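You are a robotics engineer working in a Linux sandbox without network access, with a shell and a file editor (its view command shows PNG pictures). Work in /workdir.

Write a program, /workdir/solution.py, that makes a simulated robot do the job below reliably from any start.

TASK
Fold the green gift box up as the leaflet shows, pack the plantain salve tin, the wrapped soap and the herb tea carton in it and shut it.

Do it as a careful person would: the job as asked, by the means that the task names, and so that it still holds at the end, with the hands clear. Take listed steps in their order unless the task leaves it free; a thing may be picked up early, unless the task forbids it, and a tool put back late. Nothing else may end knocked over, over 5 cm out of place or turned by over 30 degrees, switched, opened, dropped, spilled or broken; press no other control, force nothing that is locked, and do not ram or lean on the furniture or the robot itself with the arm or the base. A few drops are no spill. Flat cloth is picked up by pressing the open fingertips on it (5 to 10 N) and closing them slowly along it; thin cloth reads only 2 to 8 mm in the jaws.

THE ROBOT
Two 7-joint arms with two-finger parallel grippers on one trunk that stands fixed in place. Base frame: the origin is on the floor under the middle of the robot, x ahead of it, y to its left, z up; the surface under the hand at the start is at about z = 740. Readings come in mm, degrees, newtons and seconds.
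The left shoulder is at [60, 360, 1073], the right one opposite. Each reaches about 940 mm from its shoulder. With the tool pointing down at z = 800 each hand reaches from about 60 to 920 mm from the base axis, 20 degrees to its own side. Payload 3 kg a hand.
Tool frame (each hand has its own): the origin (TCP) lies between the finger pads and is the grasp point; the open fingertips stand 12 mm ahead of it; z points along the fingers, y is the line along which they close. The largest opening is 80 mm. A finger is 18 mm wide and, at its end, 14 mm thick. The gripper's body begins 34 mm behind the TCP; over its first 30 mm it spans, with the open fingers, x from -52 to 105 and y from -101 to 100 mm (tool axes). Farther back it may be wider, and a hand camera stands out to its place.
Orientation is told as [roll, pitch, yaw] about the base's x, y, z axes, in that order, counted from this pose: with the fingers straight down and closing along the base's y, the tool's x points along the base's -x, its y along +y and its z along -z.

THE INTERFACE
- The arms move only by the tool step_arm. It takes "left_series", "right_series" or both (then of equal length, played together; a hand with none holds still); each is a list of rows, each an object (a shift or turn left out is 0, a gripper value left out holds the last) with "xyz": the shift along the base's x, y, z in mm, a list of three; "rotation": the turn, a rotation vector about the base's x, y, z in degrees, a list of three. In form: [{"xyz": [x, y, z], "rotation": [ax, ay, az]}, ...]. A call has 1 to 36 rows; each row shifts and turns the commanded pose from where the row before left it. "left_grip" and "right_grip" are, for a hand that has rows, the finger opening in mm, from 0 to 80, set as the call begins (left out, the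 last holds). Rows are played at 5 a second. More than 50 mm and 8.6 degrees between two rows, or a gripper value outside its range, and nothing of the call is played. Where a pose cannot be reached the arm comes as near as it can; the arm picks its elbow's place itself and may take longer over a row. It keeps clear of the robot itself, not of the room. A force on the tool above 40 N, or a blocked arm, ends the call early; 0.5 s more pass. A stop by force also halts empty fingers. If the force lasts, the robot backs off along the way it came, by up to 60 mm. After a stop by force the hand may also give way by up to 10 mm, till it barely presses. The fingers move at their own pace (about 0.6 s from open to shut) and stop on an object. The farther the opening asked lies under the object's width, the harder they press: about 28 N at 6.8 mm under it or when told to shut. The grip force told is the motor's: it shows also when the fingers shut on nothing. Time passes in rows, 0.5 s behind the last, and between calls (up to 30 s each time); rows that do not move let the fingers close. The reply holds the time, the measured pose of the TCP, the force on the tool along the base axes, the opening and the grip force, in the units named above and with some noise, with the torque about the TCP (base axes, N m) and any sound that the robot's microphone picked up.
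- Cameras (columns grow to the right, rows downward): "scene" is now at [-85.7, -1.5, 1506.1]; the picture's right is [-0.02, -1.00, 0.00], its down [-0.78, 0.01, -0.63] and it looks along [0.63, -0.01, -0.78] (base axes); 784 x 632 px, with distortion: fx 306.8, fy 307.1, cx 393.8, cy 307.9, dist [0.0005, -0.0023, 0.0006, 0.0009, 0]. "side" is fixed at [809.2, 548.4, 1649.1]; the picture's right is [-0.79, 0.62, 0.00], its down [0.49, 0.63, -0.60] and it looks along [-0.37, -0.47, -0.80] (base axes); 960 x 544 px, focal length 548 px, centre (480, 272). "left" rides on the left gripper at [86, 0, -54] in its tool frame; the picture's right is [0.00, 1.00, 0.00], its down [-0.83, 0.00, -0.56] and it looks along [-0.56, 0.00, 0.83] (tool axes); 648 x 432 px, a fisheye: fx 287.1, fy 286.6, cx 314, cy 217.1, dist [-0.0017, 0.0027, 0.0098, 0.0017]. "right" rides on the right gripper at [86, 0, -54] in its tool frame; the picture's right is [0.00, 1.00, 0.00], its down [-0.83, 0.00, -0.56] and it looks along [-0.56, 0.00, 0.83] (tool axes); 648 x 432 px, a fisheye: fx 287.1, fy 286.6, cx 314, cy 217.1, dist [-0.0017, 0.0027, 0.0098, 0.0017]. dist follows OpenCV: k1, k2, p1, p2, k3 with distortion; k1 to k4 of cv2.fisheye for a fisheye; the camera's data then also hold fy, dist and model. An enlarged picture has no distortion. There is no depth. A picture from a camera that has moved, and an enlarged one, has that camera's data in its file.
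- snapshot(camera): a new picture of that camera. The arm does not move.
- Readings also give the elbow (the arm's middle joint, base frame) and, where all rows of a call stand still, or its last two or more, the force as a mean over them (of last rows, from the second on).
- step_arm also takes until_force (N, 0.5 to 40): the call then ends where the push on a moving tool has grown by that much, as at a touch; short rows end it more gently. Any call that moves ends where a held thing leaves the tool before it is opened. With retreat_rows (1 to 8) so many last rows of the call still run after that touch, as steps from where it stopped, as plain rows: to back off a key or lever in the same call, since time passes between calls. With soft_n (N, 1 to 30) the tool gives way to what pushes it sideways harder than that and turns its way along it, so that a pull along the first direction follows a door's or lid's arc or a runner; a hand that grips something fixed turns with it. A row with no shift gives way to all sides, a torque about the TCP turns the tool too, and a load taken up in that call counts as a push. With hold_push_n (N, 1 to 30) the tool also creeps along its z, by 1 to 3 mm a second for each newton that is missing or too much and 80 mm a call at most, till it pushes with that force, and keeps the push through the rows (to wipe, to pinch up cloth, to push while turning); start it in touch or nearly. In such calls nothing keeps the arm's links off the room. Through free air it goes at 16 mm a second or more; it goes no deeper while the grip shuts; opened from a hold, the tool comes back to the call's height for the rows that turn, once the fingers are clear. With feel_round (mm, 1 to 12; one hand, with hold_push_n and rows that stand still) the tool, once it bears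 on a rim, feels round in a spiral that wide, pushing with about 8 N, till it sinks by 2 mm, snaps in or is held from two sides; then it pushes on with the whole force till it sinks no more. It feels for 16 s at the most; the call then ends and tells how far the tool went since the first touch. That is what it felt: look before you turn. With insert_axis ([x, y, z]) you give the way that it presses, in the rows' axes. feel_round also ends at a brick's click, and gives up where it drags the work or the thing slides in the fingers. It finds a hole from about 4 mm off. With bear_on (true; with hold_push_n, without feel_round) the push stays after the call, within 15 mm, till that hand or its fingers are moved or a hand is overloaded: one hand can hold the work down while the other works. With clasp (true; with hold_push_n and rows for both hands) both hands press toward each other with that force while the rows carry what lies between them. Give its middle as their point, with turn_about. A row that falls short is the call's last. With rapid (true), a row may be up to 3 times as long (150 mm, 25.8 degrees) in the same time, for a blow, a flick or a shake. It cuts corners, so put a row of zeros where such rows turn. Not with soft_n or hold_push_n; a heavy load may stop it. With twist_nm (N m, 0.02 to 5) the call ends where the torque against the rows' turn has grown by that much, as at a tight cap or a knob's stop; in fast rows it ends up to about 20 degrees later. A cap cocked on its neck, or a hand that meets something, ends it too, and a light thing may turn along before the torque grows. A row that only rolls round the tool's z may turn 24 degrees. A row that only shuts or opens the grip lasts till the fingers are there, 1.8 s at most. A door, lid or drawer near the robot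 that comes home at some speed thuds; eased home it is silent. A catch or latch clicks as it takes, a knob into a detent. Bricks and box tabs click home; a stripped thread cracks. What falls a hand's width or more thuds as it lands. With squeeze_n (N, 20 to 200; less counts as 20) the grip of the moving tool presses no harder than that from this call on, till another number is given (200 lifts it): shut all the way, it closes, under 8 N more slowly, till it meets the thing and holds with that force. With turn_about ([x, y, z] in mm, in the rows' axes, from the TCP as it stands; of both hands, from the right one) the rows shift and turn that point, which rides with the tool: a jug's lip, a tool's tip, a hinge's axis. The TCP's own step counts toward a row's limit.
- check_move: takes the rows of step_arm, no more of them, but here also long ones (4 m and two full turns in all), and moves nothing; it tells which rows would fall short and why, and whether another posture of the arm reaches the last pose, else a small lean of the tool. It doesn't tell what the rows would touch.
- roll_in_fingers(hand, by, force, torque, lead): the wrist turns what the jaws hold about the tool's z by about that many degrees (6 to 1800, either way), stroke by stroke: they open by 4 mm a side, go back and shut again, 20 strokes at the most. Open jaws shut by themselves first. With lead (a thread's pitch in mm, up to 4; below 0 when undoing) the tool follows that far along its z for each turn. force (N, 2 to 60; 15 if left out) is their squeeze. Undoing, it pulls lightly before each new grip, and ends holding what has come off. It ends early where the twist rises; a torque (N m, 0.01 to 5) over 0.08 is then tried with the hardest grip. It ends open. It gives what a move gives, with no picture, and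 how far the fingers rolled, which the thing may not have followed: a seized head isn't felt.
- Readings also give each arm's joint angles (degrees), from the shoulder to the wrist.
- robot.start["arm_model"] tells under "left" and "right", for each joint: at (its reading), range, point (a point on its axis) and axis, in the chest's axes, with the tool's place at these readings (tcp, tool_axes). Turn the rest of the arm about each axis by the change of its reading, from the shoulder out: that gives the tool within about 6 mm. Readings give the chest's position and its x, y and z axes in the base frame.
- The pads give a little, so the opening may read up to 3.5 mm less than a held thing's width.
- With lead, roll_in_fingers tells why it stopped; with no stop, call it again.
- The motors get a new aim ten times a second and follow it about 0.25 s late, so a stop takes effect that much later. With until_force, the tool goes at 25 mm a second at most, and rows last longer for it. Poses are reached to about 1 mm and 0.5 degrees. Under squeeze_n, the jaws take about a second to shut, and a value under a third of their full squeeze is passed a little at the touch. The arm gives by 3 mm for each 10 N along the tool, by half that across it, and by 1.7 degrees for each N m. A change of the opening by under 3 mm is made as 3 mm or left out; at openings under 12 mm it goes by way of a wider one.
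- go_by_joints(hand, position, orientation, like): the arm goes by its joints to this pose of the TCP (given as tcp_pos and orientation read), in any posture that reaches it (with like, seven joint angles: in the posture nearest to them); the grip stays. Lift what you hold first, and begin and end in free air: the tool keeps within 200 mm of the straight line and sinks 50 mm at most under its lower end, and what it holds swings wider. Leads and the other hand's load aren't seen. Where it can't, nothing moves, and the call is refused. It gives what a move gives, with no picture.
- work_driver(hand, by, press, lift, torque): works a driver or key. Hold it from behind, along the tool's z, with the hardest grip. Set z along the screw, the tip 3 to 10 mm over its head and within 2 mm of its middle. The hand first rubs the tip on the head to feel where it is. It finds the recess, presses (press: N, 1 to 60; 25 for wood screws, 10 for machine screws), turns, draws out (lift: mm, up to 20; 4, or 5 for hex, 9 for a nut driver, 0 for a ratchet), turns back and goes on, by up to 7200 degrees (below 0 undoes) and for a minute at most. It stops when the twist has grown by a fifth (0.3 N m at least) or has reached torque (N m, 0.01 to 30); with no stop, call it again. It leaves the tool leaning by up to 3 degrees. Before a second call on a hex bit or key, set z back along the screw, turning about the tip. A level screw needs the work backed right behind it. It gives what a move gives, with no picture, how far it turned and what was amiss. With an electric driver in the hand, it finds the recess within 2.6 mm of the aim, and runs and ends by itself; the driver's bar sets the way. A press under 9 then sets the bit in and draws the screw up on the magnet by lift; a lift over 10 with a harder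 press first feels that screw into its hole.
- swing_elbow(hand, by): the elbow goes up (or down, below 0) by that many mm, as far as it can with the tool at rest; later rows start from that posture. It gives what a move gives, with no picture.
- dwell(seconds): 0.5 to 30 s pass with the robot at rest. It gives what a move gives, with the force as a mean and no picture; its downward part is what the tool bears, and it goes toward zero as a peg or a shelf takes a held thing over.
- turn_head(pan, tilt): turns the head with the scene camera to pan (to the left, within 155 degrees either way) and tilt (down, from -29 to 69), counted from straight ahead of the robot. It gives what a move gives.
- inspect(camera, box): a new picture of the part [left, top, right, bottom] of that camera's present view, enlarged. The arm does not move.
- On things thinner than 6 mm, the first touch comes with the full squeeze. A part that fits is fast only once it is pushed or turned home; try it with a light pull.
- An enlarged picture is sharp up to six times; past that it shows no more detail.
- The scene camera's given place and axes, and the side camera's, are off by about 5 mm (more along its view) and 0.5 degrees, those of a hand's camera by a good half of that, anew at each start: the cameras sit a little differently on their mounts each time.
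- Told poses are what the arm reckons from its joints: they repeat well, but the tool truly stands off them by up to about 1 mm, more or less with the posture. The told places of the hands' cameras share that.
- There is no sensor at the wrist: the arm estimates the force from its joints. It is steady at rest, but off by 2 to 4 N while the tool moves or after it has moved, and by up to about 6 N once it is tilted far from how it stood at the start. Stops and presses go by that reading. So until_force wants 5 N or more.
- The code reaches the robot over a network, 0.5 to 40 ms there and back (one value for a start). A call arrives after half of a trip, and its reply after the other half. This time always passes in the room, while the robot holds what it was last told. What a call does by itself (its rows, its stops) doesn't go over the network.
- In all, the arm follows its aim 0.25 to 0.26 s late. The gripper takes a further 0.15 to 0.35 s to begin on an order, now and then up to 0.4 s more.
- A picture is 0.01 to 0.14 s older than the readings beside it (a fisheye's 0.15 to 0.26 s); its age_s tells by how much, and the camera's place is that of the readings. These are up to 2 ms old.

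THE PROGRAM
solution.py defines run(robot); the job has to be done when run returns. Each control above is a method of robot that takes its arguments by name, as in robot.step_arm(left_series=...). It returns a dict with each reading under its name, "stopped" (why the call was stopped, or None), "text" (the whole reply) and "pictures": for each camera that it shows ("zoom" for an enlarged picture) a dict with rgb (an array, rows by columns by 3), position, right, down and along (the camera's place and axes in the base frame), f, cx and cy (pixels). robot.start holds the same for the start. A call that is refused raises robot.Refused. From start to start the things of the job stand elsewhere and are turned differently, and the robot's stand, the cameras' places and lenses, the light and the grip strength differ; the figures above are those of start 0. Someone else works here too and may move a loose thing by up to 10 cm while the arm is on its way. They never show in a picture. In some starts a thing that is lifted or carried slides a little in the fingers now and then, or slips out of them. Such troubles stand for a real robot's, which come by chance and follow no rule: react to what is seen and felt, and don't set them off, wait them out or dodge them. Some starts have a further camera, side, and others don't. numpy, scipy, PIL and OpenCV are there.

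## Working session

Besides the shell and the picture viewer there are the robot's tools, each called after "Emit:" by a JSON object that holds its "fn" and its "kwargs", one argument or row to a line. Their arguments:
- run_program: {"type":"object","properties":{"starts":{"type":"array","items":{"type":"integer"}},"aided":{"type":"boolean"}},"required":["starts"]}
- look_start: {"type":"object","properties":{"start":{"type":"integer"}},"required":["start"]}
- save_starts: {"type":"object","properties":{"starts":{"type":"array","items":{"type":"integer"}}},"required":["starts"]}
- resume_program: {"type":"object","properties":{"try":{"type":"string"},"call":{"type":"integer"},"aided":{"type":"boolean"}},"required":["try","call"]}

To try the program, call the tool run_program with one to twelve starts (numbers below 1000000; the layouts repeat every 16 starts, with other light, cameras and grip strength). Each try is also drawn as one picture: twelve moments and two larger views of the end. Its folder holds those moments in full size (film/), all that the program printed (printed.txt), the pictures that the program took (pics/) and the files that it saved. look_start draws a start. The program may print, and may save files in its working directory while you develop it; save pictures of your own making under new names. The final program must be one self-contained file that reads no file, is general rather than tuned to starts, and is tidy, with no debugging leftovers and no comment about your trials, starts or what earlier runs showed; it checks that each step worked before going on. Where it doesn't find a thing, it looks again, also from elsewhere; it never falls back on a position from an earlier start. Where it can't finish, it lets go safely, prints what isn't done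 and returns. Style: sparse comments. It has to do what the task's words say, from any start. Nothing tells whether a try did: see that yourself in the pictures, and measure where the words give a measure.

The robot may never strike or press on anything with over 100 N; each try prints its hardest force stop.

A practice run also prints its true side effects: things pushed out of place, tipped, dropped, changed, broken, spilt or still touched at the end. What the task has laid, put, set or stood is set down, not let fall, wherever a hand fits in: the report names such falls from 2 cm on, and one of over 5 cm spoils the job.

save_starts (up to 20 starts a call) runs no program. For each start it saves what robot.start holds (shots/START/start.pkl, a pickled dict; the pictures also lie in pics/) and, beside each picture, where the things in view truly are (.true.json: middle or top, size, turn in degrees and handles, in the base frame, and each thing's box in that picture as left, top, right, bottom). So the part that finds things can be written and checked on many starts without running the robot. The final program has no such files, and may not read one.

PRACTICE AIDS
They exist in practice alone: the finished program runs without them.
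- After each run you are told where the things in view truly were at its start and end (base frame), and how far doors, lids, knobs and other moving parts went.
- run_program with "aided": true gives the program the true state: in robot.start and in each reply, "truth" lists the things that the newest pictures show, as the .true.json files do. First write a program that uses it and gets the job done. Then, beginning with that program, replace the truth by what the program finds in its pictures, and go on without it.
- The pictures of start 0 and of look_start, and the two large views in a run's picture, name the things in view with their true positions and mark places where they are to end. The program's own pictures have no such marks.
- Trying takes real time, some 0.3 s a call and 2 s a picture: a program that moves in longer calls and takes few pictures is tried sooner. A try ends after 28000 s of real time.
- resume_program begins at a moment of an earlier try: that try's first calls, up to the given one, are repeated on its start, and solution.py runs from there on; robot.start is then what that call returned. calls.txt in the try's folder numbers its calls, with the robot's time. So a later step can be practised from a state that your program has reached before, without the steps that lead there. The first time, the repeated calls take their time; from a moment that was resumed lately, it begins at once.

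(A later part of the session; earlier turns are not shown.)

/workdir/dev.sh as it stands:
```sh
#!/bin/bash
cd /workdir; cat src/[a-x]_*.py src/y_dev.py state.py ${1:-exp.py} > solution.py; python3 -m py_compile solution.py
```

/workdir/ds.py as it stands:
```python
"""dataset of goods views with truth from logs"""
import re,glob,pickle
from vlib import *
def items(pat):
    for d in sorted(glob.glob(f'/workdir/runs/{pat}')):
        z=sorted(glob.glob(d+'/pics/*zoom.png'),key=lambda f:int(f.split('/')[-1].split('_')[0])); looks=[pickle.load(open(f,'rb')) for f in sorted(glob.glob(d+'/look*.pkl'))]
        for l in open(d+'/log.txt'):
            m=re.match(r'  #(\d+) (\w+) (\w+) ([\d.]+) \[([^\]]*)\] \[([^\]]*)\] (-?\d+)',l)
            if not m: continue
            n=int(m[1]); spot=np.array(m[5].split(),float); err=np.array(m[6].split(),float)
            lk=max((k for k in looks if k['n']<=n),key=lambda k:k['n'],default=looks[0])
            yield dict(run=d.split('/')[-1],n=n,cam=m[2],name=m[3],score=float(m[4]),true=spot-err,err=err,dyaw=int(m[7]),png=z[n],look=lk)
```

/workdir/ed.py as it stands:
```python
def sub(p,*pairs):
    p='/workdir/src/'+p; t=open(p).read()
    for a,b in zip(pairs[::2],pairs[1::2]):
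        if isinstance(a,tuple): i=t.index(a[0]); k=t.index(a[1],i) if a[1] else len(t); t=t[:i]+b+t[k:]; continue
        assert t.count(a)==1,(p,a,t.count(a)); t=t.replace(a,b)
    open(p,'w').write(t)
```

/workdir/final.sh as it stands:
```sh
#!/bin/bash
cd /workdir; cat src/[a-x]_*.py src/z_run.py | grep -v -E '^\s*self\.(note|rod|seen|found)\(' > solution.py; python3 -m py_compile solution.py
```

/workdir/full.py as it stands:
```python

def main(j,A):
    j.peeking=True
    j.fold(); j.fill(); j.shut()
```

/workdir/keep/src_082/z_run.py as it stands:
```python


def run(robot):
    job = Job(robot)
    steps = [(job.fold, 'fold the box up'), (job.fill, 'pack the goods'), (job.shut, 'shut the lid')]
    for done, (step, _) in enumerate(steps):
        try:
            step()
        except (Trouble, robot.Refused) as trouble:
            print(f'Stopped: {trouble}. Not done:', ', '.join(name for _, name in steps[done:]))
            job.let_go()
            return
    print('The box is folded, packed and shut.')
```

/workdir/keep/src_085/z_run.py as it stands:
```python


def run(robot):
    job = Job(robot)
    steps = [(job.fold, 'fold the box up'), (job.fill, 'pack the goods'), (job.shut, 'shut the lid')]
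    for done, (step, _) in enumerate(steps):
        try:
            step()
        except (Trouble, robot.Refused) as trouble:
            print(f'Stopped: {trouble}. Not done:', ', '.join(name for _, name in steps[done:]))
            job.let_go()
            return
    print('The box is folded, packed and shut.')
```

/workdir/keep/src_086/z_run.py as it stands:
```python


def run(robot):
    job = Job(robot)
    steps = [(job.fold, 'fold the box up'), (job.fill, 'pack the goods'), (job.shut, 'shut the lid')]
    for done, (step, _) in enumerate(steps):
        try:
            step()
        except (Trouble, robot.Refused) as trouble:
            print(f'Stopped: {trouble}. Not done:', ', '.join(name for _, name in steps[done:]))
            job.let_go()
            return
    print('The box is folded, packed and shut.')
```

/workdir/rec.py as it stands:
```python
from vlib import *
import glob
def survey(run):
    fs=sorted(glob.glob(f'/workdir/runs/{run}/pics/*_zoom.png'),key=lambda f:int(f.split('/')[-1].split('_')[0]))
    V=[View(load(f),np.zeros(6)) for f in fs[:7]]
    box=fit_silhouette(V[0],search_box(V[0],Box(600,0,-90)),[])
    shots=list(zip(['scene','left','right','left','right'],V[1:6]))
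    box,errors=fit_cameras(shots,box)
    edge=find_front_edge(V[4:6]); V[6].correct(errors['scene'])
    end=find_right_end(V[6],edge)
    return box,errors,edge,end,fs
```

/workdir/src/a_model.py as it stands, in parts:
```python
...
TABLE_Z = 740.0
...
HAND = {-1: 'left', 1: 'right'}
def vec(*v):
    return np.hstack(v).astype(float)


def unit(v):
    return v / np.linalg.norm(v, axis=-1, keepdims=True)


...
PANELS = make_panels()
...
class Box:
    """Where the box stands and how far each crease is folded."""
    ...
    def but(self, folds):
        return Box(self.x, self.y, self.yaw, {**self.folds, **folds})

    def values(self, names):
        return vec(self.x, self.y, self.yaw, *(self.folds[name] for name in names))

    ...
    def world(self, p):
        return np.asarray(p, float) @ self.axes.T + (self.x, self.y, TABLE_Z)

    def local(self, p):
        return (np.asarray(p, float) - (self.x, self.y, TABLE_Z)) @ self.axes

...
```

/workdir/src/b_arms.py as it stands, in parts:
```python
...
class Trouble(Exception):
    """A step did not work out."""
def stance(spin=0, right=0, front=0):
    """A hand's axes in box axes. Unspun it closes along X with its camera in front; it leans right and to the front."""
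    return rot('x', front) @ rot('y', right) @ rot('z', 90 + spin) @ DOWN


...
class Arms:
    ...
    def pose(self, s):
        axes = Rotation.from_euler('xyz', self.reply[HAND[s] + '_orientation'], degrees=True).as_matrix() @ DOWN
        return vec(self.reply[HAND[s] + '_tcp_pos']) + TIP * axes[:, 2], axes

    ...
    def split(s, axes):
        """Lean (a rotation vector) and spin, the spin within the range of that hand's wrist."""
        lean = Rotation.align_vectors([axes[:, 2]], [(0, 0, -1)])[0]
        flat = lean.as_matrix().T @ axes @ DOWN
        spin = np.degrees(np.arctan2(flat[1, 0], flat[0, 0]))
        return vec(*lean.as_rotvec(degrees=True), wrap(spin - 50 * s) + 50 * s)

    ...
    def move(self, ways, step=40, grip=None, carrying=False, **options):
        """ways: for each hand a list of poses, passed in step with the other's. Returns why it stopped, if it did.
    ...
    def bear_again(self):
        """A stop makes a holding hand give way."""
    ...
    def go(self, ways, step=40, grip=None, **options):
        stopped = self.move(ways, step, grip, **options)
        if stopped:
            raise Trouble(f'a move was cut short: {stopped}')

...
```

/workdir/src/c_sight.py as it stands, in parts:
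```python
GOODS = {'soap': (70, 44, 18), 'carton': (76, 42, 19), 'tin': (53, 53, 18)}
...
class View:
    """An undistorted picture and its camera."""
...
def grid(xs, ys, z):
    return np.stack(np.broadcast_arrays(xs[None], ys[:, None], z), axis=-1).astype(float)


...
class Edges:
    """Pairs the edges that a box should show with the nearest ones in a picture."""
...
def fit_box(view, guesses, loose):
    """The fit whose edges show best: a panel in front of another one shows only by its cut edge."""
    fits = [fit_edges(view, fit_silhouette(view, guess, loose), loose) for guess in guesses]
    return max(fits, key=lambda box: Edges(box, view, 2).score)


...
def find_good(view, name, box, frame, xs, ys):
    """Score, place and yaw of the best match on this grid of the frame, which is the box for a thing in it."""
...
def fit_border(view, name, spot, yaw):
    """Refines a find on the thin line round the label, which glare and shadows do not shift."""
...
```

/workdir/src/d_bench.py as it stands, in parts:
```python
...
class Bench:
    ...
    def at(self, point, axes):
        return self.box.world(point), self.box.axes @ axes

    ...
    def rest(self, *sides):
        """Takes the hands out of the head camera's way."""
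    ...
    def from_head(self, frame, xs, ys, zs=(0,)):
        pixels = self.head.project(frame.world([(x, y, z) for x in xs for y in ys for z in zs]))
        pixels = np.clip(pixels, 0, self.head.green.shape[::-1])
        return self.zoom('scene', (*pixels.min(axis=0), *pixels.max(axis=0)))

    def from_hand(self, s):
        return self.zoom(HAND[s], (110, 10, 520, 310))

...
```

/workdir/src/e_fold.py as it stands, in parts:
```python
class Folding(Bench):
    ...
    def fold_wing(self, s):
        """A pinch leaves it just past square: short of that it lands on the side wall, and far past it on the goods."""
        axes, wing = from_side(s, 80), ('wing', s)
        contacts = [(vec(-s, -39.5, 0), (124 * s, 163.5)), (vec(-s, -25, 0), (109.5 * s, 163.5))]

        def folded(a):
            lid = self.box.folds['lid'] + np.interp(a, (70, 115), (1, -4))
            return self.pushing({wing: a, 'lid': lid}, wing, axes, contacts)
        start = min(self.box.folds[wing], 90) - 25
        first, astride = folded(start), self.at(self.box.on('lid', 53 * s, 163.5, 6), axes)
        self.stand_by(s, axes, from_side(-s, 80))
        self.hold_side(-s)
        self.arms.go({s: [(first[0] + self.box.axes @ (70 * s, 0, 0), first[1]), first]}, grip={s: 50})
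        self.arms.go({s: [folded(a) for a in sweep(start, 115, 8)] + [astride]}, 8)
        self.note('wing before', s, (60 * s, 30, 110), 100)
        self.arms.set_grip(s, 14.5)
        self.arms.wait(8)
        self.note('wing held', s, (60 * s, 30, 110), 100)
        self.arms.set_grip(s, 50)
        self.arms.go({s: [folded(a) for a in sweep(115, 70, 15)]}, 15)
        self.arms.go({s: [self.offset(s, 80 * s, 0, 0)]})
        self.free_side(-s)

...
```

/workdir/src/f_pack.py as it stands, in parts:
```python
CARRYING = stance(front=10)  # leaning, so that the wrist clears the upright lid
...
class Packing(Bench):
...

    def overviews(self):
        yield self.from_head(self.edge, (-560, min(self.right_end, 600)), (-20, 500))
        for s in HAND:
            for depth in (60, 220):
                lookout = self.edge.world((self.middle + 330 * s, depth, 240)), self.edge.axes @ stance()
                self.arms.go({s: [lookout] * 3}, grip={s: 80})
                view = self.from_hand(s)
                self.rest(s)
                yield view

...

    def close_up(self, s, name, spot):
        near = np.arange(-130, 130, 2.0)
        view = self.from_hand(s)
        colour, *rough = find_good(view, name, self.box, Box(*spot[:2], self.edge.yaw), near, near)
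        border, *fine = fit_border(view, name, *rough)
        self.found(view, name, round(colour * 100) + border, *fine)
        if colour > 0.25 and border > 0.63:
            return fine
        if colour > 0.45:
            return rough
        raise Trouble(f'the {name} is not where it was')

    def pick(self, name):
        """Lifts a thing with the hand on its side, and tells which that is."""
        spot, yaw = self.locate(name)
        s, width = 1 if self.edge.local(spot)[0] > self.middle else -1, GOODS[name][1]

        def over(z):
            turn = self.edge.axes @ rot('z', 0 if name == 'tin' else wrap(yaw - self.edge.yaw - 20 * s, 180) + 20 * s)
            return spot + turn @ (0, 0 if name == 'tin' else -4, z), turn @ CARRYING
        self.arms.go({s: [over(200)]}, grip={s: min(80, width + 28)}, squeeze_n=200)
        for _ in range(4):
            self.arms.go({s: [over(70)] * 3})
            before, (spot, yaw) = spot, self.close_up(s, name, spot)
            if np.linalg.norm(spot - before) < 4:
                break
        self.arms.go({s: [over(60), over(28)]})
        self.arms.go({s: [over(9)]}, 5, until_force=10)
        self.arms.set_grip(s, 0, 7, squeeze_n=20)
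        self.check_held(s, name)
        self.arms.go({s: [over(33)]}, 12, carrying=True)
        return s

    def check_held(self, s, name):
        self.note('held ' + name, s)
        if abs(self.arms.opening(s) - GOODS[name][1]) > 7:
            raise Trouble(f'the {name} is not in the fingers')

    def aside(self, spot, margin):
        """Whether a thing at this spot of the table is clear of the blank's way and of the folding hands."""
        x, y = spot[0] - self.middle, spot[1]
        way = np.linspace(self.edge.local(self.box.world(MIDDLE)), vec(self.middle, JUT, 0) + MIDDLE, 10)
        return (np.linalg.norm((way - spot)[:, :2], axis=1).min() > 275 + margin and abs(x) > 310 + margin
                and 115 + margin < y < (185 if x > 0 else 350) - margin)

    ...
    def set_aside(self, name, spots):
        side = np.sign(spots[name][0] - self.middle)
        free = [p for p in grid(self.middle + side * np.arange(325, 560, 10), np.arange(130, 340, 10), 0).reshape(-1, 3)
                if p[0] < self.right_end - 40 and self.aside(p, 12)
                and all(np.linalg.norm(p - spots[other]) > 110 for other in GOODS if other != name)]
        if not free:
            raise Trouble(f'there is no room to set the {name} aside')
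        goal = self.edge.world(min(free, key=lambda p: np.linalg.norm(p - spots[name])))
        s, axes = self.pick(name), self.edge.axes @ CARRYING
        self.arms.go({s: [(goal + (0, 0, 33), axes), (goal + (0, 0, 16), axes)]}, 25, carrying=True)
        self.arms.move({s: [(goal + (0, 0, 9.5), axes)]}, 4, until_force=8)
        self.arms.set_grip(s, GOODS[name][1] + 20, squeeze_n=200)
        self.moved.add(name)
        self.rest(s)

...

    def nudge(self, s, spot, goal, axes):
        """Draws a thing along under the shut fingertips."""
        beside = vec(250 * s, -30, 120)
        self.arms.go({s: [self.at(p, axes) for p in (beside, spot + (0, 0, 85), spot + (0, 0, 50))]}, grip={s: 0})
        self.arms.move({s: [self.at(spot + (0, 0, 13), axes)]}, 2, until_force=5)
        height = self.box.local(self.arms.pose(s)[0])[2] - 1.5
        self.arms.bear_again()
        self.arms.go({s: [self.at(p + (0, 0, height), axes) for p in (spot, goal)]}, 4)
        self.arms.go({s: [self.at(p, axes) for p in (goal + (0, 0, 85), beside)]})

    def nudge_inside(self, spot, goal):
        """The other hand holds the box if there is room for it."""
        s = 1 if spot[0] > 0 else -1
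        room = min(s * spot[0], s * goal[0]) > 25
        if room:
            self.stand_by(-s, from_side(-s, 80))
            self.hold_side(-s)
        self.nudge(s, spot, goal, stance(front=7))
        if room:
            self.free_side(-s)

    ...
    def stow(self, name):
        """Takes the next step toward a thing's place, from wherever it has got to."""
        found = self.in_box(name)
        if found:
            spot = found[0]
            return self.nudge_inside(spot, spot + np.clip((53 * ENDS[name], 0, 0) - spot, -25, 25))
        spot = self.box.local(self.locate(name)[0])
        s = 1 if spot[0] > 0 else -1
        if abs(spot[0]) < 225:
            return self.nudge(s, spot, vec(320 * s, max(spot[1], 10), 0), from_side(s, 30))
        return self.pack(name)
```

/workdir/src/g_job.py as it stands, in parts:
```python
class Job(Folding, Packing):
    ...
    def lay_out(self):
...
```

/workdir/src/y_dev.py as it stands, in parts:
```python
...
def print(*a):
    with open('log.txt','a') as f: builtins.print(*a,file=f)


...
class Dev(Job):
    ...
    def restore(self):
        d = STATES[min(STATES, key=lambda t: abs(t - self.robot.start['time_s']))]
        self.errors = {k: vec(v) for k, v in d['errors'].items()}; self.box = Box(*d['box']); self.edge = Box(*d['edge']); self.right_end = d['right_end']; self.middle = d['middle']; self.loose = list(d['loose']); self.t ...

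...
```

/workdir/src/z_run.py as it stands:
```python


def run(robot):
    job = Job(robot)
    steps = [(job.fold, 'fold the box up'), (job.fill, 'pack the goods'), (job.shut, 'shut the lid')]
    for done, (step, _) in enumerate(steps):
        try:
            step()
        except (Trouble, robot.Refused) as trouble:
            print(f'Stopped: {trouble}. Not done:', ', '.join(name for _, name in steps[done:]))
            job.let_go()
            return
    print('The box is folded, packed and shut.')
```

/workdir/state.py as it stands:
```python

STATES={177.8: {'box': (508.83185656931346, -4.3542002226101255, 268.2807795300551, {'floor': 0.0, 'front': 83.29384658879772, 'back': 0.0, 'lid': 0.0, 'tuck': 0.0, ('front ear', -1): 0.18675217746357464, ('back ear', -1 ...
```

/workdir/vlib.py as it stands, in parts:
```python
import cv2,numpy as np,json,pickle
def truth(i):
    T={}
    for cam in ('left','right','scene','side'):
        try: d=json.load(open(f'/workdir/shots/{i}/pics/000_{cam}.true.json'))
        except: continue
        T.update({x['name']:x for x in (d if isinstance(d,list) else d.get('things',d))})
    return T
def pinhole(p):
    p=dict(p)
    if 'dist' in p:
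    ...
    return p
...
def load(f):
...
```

```bash
cd /workdir && python3 - <<'E'
from ed import sub
sub('f_pack.py',
("    def overviews(self):","    def close_up("),
'''    def overview(self):
        return self.from_head(self.edge, (-560, min(self.right_end, 600)), (-20, 500))

    def below_hand(self, s):
        view = self.from_hand(s)
        view.tint[int(0.78 * len(view.tint)):] = np.nan  # the fingers, which are as grey as the tin
        return view

    def overviews(self):
        yield self.overview()
        for s in HAND:
            for depth in (60, 220):
                lookout = self.edge.world((self.middle + 330 * s, depth, 240)), self.edge.axes @ stance()
                self.arms.go({s: [lookout] * 3}, grip={s: 80})
                view = self.below_hand(s)
                self.rest(s)
                yield view

    def on_table(self, view, name):
        xs, ys = np.arange(-650, self.right_end + 30, 3.0), np.arange(-15, 520, 3.0)
        score, spot, yaw = find_good(view, name, self.box, self.edge, xs, ys)
        self.found(view, name, score, spot, yaw)
        return (spot, yaw) if score > 0.33 else None

    def locate(self, name):
        for view in self.overviews():
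            if found := self.on_table(view, name):
                return found
        raise Trouble(f'the {name} is not to be seen')

''',
"""        view = self.from_hand(s)
        colour, *rough""","""        view = self.below_hand(s)
        colour, *rough""",
"""        self.arms.go({s: [over(9)]}, 5, until_force=10)
""","""        if self.arms.move({s: [over(9)]}, 5, until_force=10):
            self.rest(s)
            self.draw_apart(s, name)
            raise Trouble(f'the fingers do not get down beside the {name}')
""",
"""    def check_held(self""",'''    def draw_apart(self, s, name):
        """Makes room for a finger between a thing and its neighbour."""
        spot, view = self.locate(name)[0], self.overview()
        for found in filter(None, (self.on_table(view, other) for other in GOODS if other != name)):
            if np.linalg.norm(spot - found[0]) < 105:
                goal = self.edge.local(spot + 35 * unit(spot - found[0]))
                return self.nudge(s, spot, self.edge.world((goal[0], max(50, goal[1]), 0)), self.edge.axes @ CARRYING)

    def check_held(self''',
("    def nudge(self, s","    def nudge_inside"),
'''    def nudge(self, s, spot, goal, axes):
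        """Draws a thing along under the shut fingertips."""
        self.arms.go({s: [(spot + (0, 0, z), axes) for z in (85, 50)]}, grip={s: 0})
        self.arms.move({s: [(spot + (0, 0, 13), axes)]}, 2, until_force=5)
        height = self.arms.pose(s)[0][2] - TABLE_Z - 1.5
        self.arms.bear_again()
        self.arms.go({s: [(p + (0, 0, height), axes) for p in (spot, goal)]}, 4)
        self.arms.go({s: [(goal + (0, 0, 85), axes)]})

    def nudge_at_box(self, s, spot, goal, axes):
        beside = self.at((250 * s, -30, 120), axes)
        self.arms.go({s: [beside]}, grip={s: 0})
        self.nudge(s, self.box.world(spot), *self.at(goal, axes))
        self.arms.go({s: [beside]})

''',
"self.nudge(s, spot, goal, stance(front=7))","self.nudge_at_box(s, spot, goal, stance(front=7))",
"return self.nudge(s, spot, vec(320","return self.nudge_at_box(s, spot, vec(320",
("        free = [p for p in grid(self.middle","        s, axes = self.pick(name), self.edge"),
'''        others = np.array([spots[other] for other in GOODS if other != name])

        def room(*points):
            return min(np.linalg.norm(others - p, axis=1).min() for p in points)

        def effort(p):
            return np.linalg.norm(p - spots[name]) - 3 * min(105, room(*np.linspace(spots[name], p, 12)))
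        free = [p for p in grid(self.middle + side * np.arange(325, 560, 10), np.arange(130, 340, 10), 0).reshape(-1, 3)
                if p[0] < self.right_end - 40 and self.aside(p, 12) and room(p) > 110]
        if not free:
            raise Trouble(f'there is no room to set the {name} aside')
        goal = self.edge.world(min(free, key=effort))
''')
sub('e_fold.py',"start = min(self.box.folds[wing], 90) - 25","start = np.clip(self.box.folds[wing], 0, 90) - 25")
E
cat > t10.py <<'E'
from rec import *
errors,e,end=pickle.load(open('v/s51.pkl','rb'))
def tray(*a): return Box(*a).but({n: 90 for n in PANELS if n not in ('floor', 'lid', 'tuck') and n[0] != 'wing'})
P='runs/086_start51/pics/'
v=View(load(P+'562_zoom.png'),errors['scene'])
b=fit_box(v,[tray(527,3,-90)],['lid']); print(b.values(['lid']),Edges(b,v,2.5).share)
loose=['lid',('wing',1)]
for n in (594,615,636,658):
    v=View(load(P+f'{n}_zoom.png'),errors['scene'])
    G=[b.but(f) for f in ({('wing',1):93},{('wing',1):(93+b.folds['wing',1])/2},{})]
    b=fit_box(v,G,loose); print(n,b.values(loose),Edges(b,v,2.5).share)
E
python3 t10.py
cat > t12.py <<'E'
from ds import *
import sys,collections
R=collections.defaultdict(list)
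for pat in sys.argv[1:]:
  for it in items(pat):
    if it['cam']=='scene': continue
    L=it['look']; v=View(load(it['png']),L['errors'][it['cam']]); v.tint[int(0.78*len(v.tint)):]=np.nan
    near=np.arange(-130,130,2.); name=it['name']
    c,*rough=find_good(v,name,Box(*L['box']),Box(*it['true'],L['edge'][2]),near,near); b,*fine=fit_border(v,name,*rough)
    e=np.linalg.norm(fine[0][:2]-it['true']); R[name].append((c,b,e))
    if c<.4 or b<.7 or e>3: print(it['run'],it['n'],name,round(c,2),round(b,2),round(e,1),it['score'])
for k,r in R.items(): print(k,len(r),np.percentile(r,[0,10,50,100],axis=0).T.round(2).tolist())
E
timeout 500 python3 t12.py '08[35]*' '079*'
```

```text
[519.5  -2.3 -90.6   3. ] 0.9375
594 [519.6  -1.3 -90.7   2.3  94. ] 0.9572446555819477
615 [525.8   2.8 -86.6   6.8  77.1] 0.9845360824742269
636 [527.3   3.1 -86.    2.3  77.3] 0.9821428571428571
658 [527.3   3.2 -85.9   3.3  76.9] 0.9795918367346939
083_start39 18 carton 0.49 0.91 10.1 48.91
083_start43 12 soap 0.87 0.89 3.2 87.89
085_start58 18 carton 0.81 0.87 11.2 82.87
079_start30 24 tin 0.43 0.72 19.3 0.64
soap 56 [[0.78, 0.83, 0.85, 0.89], [0.75, 0.8, 0.89, 0.96], [0.2, 0.38, 0.86, 3.16]]
carton 180 [[0.47, 0.5, 0.53, 0.85], [0.74, 0.83, 0.86, 0.96], [0.11, 0.51, 0.85, 11.19]]
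tin 54 [[0.43, 0.67, 0.77, 0.86], [0.72, 0.8, 0.91, 0.99], [0.12, 0.42, 0.88, 19.31]]
```

```bash
cd /workdir && cat > stu.py <<'E'
"""stu.py RUN_startN ... -> state.py from the survey pictures of unaided runs"""
import sys
from rec import *
np.set_printoptions(legacy='1.25')
out={}
for a in sys.argv[1:]:
    r,t=a.split(':'); box,errors,edge,end,fs=survey(r)
    l=[l.split() for l in open(f'/workdir/runs/{r}/calls.txt') if l[0].isdigit() and float(l.split()[1])<=float(t)][-1]; print(r,l)
    out[float(l[1])]=dict(box=(box.x,box.y,box.yaw,box.folds),edge=(edge.x,edge.y,edge.yaw),right_end=end,middle=np.clip(end-385,-80,0),loose=[],errors={k:list(v) for k,v in errors.items()})
open('/workdir/state.py','w').write(f'\nSTATES={out!r}\n')
E
sed -n 60,100p runs/086_start53/calls.txt | awk '{printf "%s:%s:%s  ", $1,$2,substr($4,1,2)}'
```

```text
60:66.2:in  61:66.5:in  62:66.6:in  63:68.5:st  64:70.3:st  65:70.3:in  66:71.3:st  67:72.6:st  68:75.9:st  69:76.8:st  70:78.3:st  71:80.2:st  72:82.3:st  73:84.2:st  74:86.5:st  75:88.0:st  76:88.9:go  77:89.7:go  78:89.7:in  79:89.8:in  80:90.0:in  81:90.3:in  82:90.4:in  83:92.7:st  84:95.2:st  85:95.2:in  86:96.2:st  87:97.5:st  88:99.0:st  89:101.2:st  90:102.7:st  91:104.8:st  92:106.5:st  93:107.3:go  94:108.1:go  95:108.1:in  96:108.2:in  97:108.5:in  98:108.7:in  99:108.8:in  100:111.1:st  
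```

```bash
cd /workdir && python3 stu.py 086_start53:89.69 && cat > exp.py <<'E'

def main(j,A):
    j.restore(); j.moved={'soap','carton'}
    j.rest(); j.lay_out()
E
./dev.sh exp.py
```

```text
086_start53 ['76', '88.9', 's', 'go_by_joints']
```

Emit:
{"fn": "resume_program", "kwargs": {
  "try": "086_start53",
  "call": 77,
  "aided": true
}}

```text
start 53: the program ran to its end; ended at 179 s after 76 calls; force stops 0; side effects: none; picture: runs/087_start53/film.png
truly, at the start (base frame, mm): green gift box middle [497.0, 36.0, 741.0], turned -107.0 degrees; plantain salve tin middle [661.0, 233.0, 749.0], turned 105.0 degrees; green gift box inside top [501.0, 35.0, 743.0], turned -107.0 degrees; wrapped soap middle [765.0, 247.0, 749.0], turned -108.0 degrees; herb tea carton middle [661.0, -198.0, 749.0], turned 42.0 degrees; green gift box right lid wing middle [622.0, -109.0, 741.0], turned to 0.0 degrees (shut 90.0, open 0.0); green gift box right back ear middle [541.0, -95.0, 741.0], turned to 0.0 degrees (shut 90.0, open 0.0); green gift box lid middle [651.0, -10.0, 741.0], turned to -0.0 degrees (shut 90.0, open 0.0); green gift box right wall top middle [453.0, -111.0, 741.0], turned to 0.0 degrees (shut 90.0, open 0.0); green gift box right outer wall middle [462.0, -81.0, 741.0], turned to -0.0 degrees (shut 90.0, open 0.0); green gift box right inner wall middle [444.0, -141.0, 741.0], turned to 0.0 degrees (shut 90.0, open 0.0); green gift box back wall middle [575.0, 13.0, 741.0], turned to -0.0 degrees (shut 90.0, open 0.0); green gift box tuck flap middle [723.0, -32.0, 741.0], turned to -0.0 degrees (shut 90.0, open 0.0); green gift box left inner wall middle [551.0, 213.0, 741.0], turned to 0.0 degrees (shut 90.0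, open 0.0); green gift box left wall top middle [542.0, 184.0, 741.0], turned to 0.0 degrees (shut 90.0, open 0.0); green gift box left front ear middle [454.0, 167.0, 741.0], turned to -0.0 degrees (shut 90.0, open 0.0)
truly, at the end (base frame, mm): green gift box middle [421.0, 5.0, 742.0], turned -86.0 degrees; plantain salve tin middle [535.0, 340.0, 749.0], turned 105.0 degrees; green gift box inside top [425.0, 6.0, 743.0], turned -86.0 degrees; wrapped soap middle [660.0, 347.0, 749.0], turned -175.0 degrees; herb tea carton middle [546.0, -312.0, 749.0], turned 4.0 degrees; green gift box left inner wall middle [408.0, 190.0, 742.0], turned to 0.0 degrees (shut 90.0, open 0.0); green gift box right inner wall middle [434.0, -179.0, 742.0], turned to 0.0 degrees (shut 90.0, open 0.0); green gift box left wall top middle [410.0, 159.0, 742.0], turned to 0.0 degrees (shut 90.0, open 0.0); green gift box right wall top middle [432.0, -148.0, 742.0], turned to 0.0 degrees (shut 90.0, open 0.0); green gift box left back ear middle [492.0, 123.0, 742.0], turned to 0.0 degrees (shut 90.0, open 0.0); green gift box left outer wall middle [412.0, 127.0, 742.0], turned to -0.0 degrees (shut 90.0, open 0.0); green gift box right outer wall middle [429.0, -116.0, 742.0], turned to -0.0 degrees (shut 90.0, open 0.0); green gift box left lid wing middle [574.0, 119.0, 742.0], turned to 0.0 degrees (shut 90.0, open 0.0); green gift box right back ear middle [508.0, -102.0, 742.0], turned to 0.0 degrees (shut 90.0, open 0.0); green gift box right front ear middle [349.0, -113.0, 742.0], turned to 0.0 degrees (shut 90.0, open 0.0); green gift box left front ear middle [333.0, 112.0, 742.0], turned to 0.0 degrees (shut 90.0, open 0.0)
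truly, parts that move: green gift box right lid wing turns from 90 (shut) to 0 (open) degrees: 0 at the start, 0 to 0 on the way, 0 at the end; green gift box right back ear turns from 90 (shut) to 0 (open) degrees: 0 at the start, 0 to 0 on the way, 0 at the end; green gift box lid turns from 90 (shut) to 0 (open) degrees: -0 at the start, -0 to -0 on the way, 0 at the end; green gift box right wall top turns from 90 (shut) to 0 (open) degrees: 0 at the start, 0 to 0 on the way, 0 at the end; green gift box right outer wall turns from 90 (shut) to 0 (open) degrees: -0 at the start, -0 to -0 on the way, -0 at the end; green gift box right inner wall turns from 90 (shut) to 0 (open) degrees: 0 at the start, 0 to 0 on the way, 0 at the end; green gift box back wall turns from 90 (shut) to 0 (open) degrees: -0 at the start, -0 to -0 on the way, -0 at the end; green gift box tuck flap turns from 90 (shut) to 0 (open) degrees: -0 at the start, -0 to -0 on the way, -0 at the end
```

```bash
cd /workdir && cut -c1-170 runs/087_start53/log.txt; ./final.sh; awk 'length>120' solution.py
```

```text
[93.1] #0 Box(498.0,36.2,253.1) sh0.93 [1.  0.2 0.1]
  #5 left tin 72.93 [627. 271.] [-0. -2.] 0 0
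[101.0] ! ['set_aside:1198', 'pick:1151'] stopped in row 4 (left hand): the force on the tool changed by as much as was asked; the c
[110.6] ! ['draw_apart:1166', 'nudge:1245'] stopped in row 19 (left hand): the force on the tool changed by as much as was asked; the 
set_aside: the fingers do not get down beside the tin
[125.1] #8 Box(495.5,29.4,253.6) sh0.93 [ 0.5 -0.6 -0.4]
  #13 left tin 74.92 [612.7 241.9] [-0.3 -1.1] 0 0
[137] held tin: l p[-237.    52.2    9.1] e[-0.  -0.   0.1] F[ 0.5  0.4 -0.9] g52.0
[147.3] #14 Box(495.3,28.7,253.6) sh0.93 [ 0.3 -0.3 -0.4]
[157] slid: r p[117.2  29.5   3.6] e[-0.1 -0.9  3.6] F[ 3.  -3.3  9. ] g0.0
[164.1] #18 Box(430.4,6.4,275.2) sh0.95 [0.4 0.4 0.2]
[171] slid: r p[106.7  27.    3.8] e[0.5 1.  3.8] F[1.4 3.6 4.7] g0.0
[178.0] #22 Box(421.4,5.6,273.9) sh0.95 [ 0.4  0.6 -0.1]
```

```bash
cd /workdir && cp -r src keep/src_087 && ./dev.sh full.py
```

```text
(no output)
```

Emit:
{"fn": "run_program", "kwargs": {
  "starts": [63,64,65,66,67,68,69,70,71,72,73,74],
  "aided": true
}}

```text
start 63: the program ran to its end; ended at 980 s after 581 calls; force stops 0; side effects: none; picture: runs/088_start63/film.png
truly, at the start (base frame, mm): green gift box middle [611.0, -10.0, 741.0], turned -89.0 degrees; plantain salve tin middle [721.0, 208.0, 749.0], turned -94.0 degrees; green gift box inside top [615.0, -10.0, 743.0], turned -89.0 degrees; wrapped soap middle [591.0, 286.0, 749.0], turned 25.0 degrees; herb tea carton middle [736.0, -393.0, 749.0], turned -177.0 degrees; green gift box right inner wall middle [615.0, -196.0, 741.0], turned to 0.0 degrees (shut 90.0, open 0.0); green gift box right front ear middle [534.0, -125.0, 741.0], turned to -0.0 degrees (shut 90.0, open 0.0); green gift box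 right wall top middle [614.0, -164.0, 741.0], turned to 0.0 degrees (shut 90.0, open 0.0); green gift box right outer wall middle [613.0, -132.0, 741.0], turned to -0.0 degrees (shut 90.0, open 0.0); green gift box left inner wall middle [607.0, 175.0, 741.0], turned to 0.0 degrees (shut 90.0, open 0.0); green gift box left wall top middle [608.0, 143.0, 741.0], turned to 0.0 degrees (shut 90.0, open 0.0); green gift box right back ear middle [693.0, -122.0, 741.0], turned to 0.0 degrees (shut 90.0, open 0.0); green gift box left outer wall middle [608.0, 112.0, 741.0], turned to -0.0 degrees (shut 90.0, open 0.0); green gift box front wall middle [530.0, -12.0, 741.0], turned to -0.0 degrees (shut 90.0, open 0.0); green gift box left back ear middle [688.0, 104.0, 741.0], turned to 0.0 degrees (shut 90.0, open 0.0); green gift box left front ear middle [529.0, 101.0, 741.0], turned to -0.0 degrees (shut 90.0, open 0.0)
truly, at the end (base frame, mm): green gift box middle [582.0, -7.0, 742.0], turned -93.0 degrees; plantain salve tin middle [579.0, -6.0, 752.0], turned -89.0 degrees; green gift box inside top [586.0, -7.0, 743.0], turned -93.0 degrees; wrapped soap middle [586.0, 45.0, 752.0], turned -6.0 degrees; herb tea carton middle [584.0, -57.0, 753.0], turned 180.0 degrees; green gift box right wall top middle [577.0, -97.0, 798.0], turned to 93.8 degrees (shut 90.0, open 0.0); green gift box right front ear middle [547.0, -95.0, 769.0], turned to 89.4 degrees (shut 90.0, open 0.0); green gift box right outer wall middle [577.0, -100.0, 770.0], turned to 89.5 degrees (shut 90.0, open 0.0); green gift box left wall top middle [587.0, 83.0, 798.0], turned to 95.0 degrees (shut 90.0, open 0.0); green gift box right inner wall middle [577.0, -93.0, 770.0], turned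 to 85.4 degrees (shut 90.0, open 0.0); green gift box right lid wing middle [578.0, -89.0, 775.0], turned to 90.1 degrees (shut 90.0, open 0.0); green gift box left front ear middle [557.0, 85.0, 769.0], turned to 89.4 degrees (shut 90.0, open 0.0); green gift box right back ear middle [606.0, -99.0, 768.0], turned to 89.5 degrees (shut 90.0, open 0.0); green gift box left outer wall middle [587.0, 86.0, 770.0], turned to 89.6 degrees (shut 90.0, open 0.0); green gift box left inner wall middle [586.0, 80.0, 770.0], turned to 85.0 degrees (shut 90.0, open 0.0); green gift box left lid wing middle [587.0, 73.0, 776.0], turned to 96.1 degrees (shut 90.0, open 0.0)
truly, parts that move: green gift box right inner wall turns from 90 (shut) to 0 (open) degrees: 0 at the start, 0 to 112 on the way, 85.4 at the end; green gift box right front ear turns from 90 (shut) to 0 (open) degrees: -0 at the start, -9.8 to 130.2 on the way, 89.4 at the end; green gift box right wall top turns from 90 (shut) to 0 (open) degrees: 0 at the start, -0.1 to 95 on the way, 93.8 at the end; green gift box right outer wall turns from 90 (shut) to 0 (open) degrees: -0 at the start, -0 to 90.5 on the way, 89.5 at the end; green gift box left inner wall turns from 90 (shut) to 0 (open) degrees: 0 at the start, 0 to 107 on the way, 85 at the end; green gift box left wall top turns from 90 (shut) to 0 (open) degrees: 0 at the start, 0 to 99.3 on the way, 95 at the end; green gift box right back ear turns from 90 (shut) to 0 (open) degrees: 0 at the start, -24.7 to 133.7 on the way, 89.5 at the end; green gift box left outer wall turns from 90 (shut) to 0 (open) degrees: -0 at the start, -0.6 to 90.4 on the way, 89.6 at the end

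start 64: the program ran to its end; ended at 914 s after 518 calls; force stops 1, the hardest at 40 N; side effects: none; picture: runs/088_start64/film.png
truly, at the start (base frame, mm): green gift box middle [545.0, -32.0, 741.0], turned -144.0 degrees; plantain salve tin middle [485.0, 407.0, 749.0], turned -113.0 degrees; green gift box inside top [547.0, -35.0, 743.0], turned -144.0 degrees; wrapped soap middle [626.0, 228.0, 749.0], turned -72.0 degrees; herb tea carton middle [502.0, -347.0, 749.0], turned -119.0 degrees; green gift box lid middle [640.0, -162.0, 741.0], turned to -0.0 degrees (shut 90.0, open 0.0); green gift box right lid wing middle [557.0, -223.0, 741.0], turned to 0.0 degrees (shut 90.0, open 0.0); green gift box tuck flap middle [684.0, -223.0, 741.0], turned to -0.0 degrees (shut 90.0, open 0.0); green gift box back wall middle [593.0, -98.0, 741.0], turned to -0.0 degrees (shut 90.0, open 0.0); green gift box right back ear middle [501.0, -163.0, 741.0], turned to 0.0 degrees (shut 90.0, open 0.0); green gift box left lid wing middle [723.0, -101.0, 741.0], turned to 0.0 degrees (shut 90.0, open 0.0); green gift box left front ear middle [589.0, 99.0, 741.0], turned to -0.0 degrees (shut 90.0, open 0.0); green gift box left back ear middle [683.0, -30.0, 741.0], turned to 0.0 degrees (shut 90.0, open 0.0); green gift box front wall middle [497.0, 33.0, 741.0], turned to 0.0 degrees (shut 90.0, open 0.0); green gift box right outer wall middle [447.0, -104.0, 741.0], turned to -0.0 degrees (shut 90.0, open 0.0); green gift box right wall top middle [421.0, -123.0, 741.0], turned to 0.0 degrees (shut 90.0, open 0.0)
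truly, at the end (base frame, mm): green gift box middle [447.0, 0.0, 742.0], turned -91.0 degrees; plantain salve tin middle [443.0, 1.0, 752.0], turned -114.0 degrees; green gift box inside top [451.0, 0.0, 743.0], turned -91.0 degrees; wrapped soap middle [449.0, 51.0, 752.0], turned -4.0 degrees; herb tea carton middle [448.0, -51.0, 753.0], turned -179.0 degrees; green gift box left wall top middle [449.0, 90.0, 798.0], turned to 95.0 degrees (shut 90.0, open 0.0); green gift box right wall top middle [444.0, -90.0, 798.0], turned to 93.9 degrees (shut 90.0, open 0.0); green gift box left outer wall middle [449.0, 94.0, 770.0], turned to 89.5 degrees (shut 90.0, open 0.0); green gift box right outer wall middle [444.0, -93.0, 770.0], turned to 89.5 degrees (shut 90.0, open 0.0); green gift box right back ear middle [473.0, -91.0, 768.0], turned to 89.5 degrees (shut 90.0, open 0.0); green gift box left back ear middle [478.0, 89.0, 768.0], turned to 89.5 degrees (shut 90.0, open 0.0); green gift box left inner wall middle [449.0, 87.0, 770.0], turned to 84.9 degrees (shut 90.0, open 0.0); green gift box left front ear middle [419.0, 91.0, 769.0], turned to 89.4 degrees (shut 90.0, open 0.0); green gift box right inner wall middle [444.0, -86.0, 770.0], turned to 85.3 degrees (shut 90.0, open 0.0); green gift box left lid wing middle [449.0, 80.0, 776.0], turned to 95.4 degrees (shut 90.0, open 0.0); green gift box right lid wing middle [445.0, -80.0, 776.0], turned to 95.0 degrees (shut 90.0, open 0.0)
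truly, parts that move: green gift box lid turns from 90 (shut) to 0 (open) degrees: -0 at the start, -0 to 91.3 on the way, 91.3 at the end; green gift box right lid wing turns from 90 (shut) to 0 (open) degrees: 0 at the start, 0 to 159.3 on the way, 95 at the end; green gift box tuck flap turns from 90 (shut) to 0 (open) degrees: -0 at the start, -0 to 111 on the way, 88.3 at the end; green gift box back wall turns from 90 (shut) to 0 (open) degrees: -0 at the start, -0 to 148.1 on the way, 91.3 at the end; green gift box right back ear turns from 90 (shut) to 0 (open) degrees: 0 at the start, -27.8 to 136.8 on the way, 89.5 at the end; green gift box left lid wing turns from 90 (shut) to 0 (open) degrees: 0 at the start, 0 to 160.2 on the way, 95.4 at the end; green gift box left front ear turns from 90 (shut) to 0 (open) degrees: -0 at the start, -15 to 135.3 on the way, 89.4 at the end; green gift box left back ear turns from 90 (shut) to 0 (open) degrees: 0 at the start, -27.8 to 138.9 on the way, 89.5 at the end

start 65: the program ran to its end; ended at 1136 s after 677 calls; force stops 2, the hardest at 40 N; side effects: none; picture: runs/088_start65/film.png
truly, at the start (base frame, mm): green gift box middle [547.0, 6.0, 741.0], turned -105.0 degrees; plantain salve tin middle [741.0, 162.0, 749.0], turned -49.0 degrees; green gift box inside top [551.0, 5.0, 743.0], turned -105.0 degrees; wrapped soap middle [513.0, 236.0, 749.0], turned -78.0 degrees; herb tea carton middle [658.0, -290.0, 749.0], turned 67.0 degrees; green gift box right back ear middle [594.0, -124.0, 741.0], turned to 0.0 degrees (shut 90.0, open 0.0); green gift box right wall top middle [506.0, -143.0, 741.0], turned to 0.0 degrees (shut 90.0, open 0.0); green gift box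 right inner wall middle [498.0, -173.0, 741.0], turned to 0.0 degrees (shut 90.0, open 0.0); green gift box right lid wing middle [675.0, -136.0, 741.0], turned to 0.0 degrees (shut 90.0, open 0.0); green gift box right outer wall middle [514.0, -112.0, 741.0], turned to -0.0 degrees (shut 90.0, open 0.0); green gift box left inner wall middle [596.0, 184.0, 741.0], turned to 0.0 degrees (shut 90.0, open 0.0); green gift box left wall top middle [587.0, 154.0, 741.0], turned to 0.0 degrees (shut 90.0, open 0.0); green gift box back wall middle [625.0, -16.0, 741.0], turned to -0.0 degrees (shut 90.0, open 0.0); green gift box left outer wall middle [579.0, 123.0, 741.0], turned to -0.0 degrees (shut 90.0, open 0.0); green gift box right front ear middle [440.0, -82.0, 741.0], turned to -0.0 degrees (shut 90.0, open 0.0); green gift box lid middle [701.0, -37.0, 741.0], turned to -0.0 degrees (shut 90.0, open 0.0)
truly, at the end (base frame, mm): green gift box middle [443.0, -7.0, 742.0], turned -94.0 degrees; plantain salve tin middle [441.0, -9.0, 752.0], turned -49.0 degrees; green gift box inside top [447.0, -8.0, 743.0], turned -94.0 degrees; wrapped soap middle [447.0, 41.0, 752.0], turned -15.0 degrees; herb tea carton middle [441.0, -60.0, 753.0], turned -2.0 degrees; green gift box right wall top middle [437.0, -97.0, 798.0], turned to 94.8 degrees (shut 90.0, open 0.0); green gift box left wall top middle [449.0, 83.0, 798.0], turned to 94.9 degrees (shut 90.0, open 0.0); green gift box right outer wall middle [437.0, -101.0, 770.0], turned to 89.5 degrees (shut 90.0, open 0.0); green gift box right back ear middle [466.0, -99.0, 768.0], turned to 89.5 degrees (shut 90.0, open 0.0); green gift box right inner wall middle [438.0, -94.0, 770.0], turned to 84.5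 degrees (shut 90.0, open 0.0); green gift box right lid wing middle [439.0, -88.0, 776.0], turned to 94.6 degrees (shut 90.0, open 0.0); green gift box right front ear middle [407.0, -95.0, 769.0], turned to 89.4 degrees (shut 90.0, open 0.0); green gift box left outer wall middle [449.0, 86.0, 770.0], turned to 89.6 degrees (shut 90.0, open 0.0); green gift box left back ear middle [478.0, 81.0, 768.0], turned to 89.5 degrees (shut 90.0, open 0.0); green gift box left front ear middle [419.0, 85.0, 769.0], turned to 89.4 degrees (shut 90.0, open 0.0); green gift box left inner wall middle [449.0, 79.0, 770.0], turned to 85.5 degrees (shut 90.0, open 0.0)
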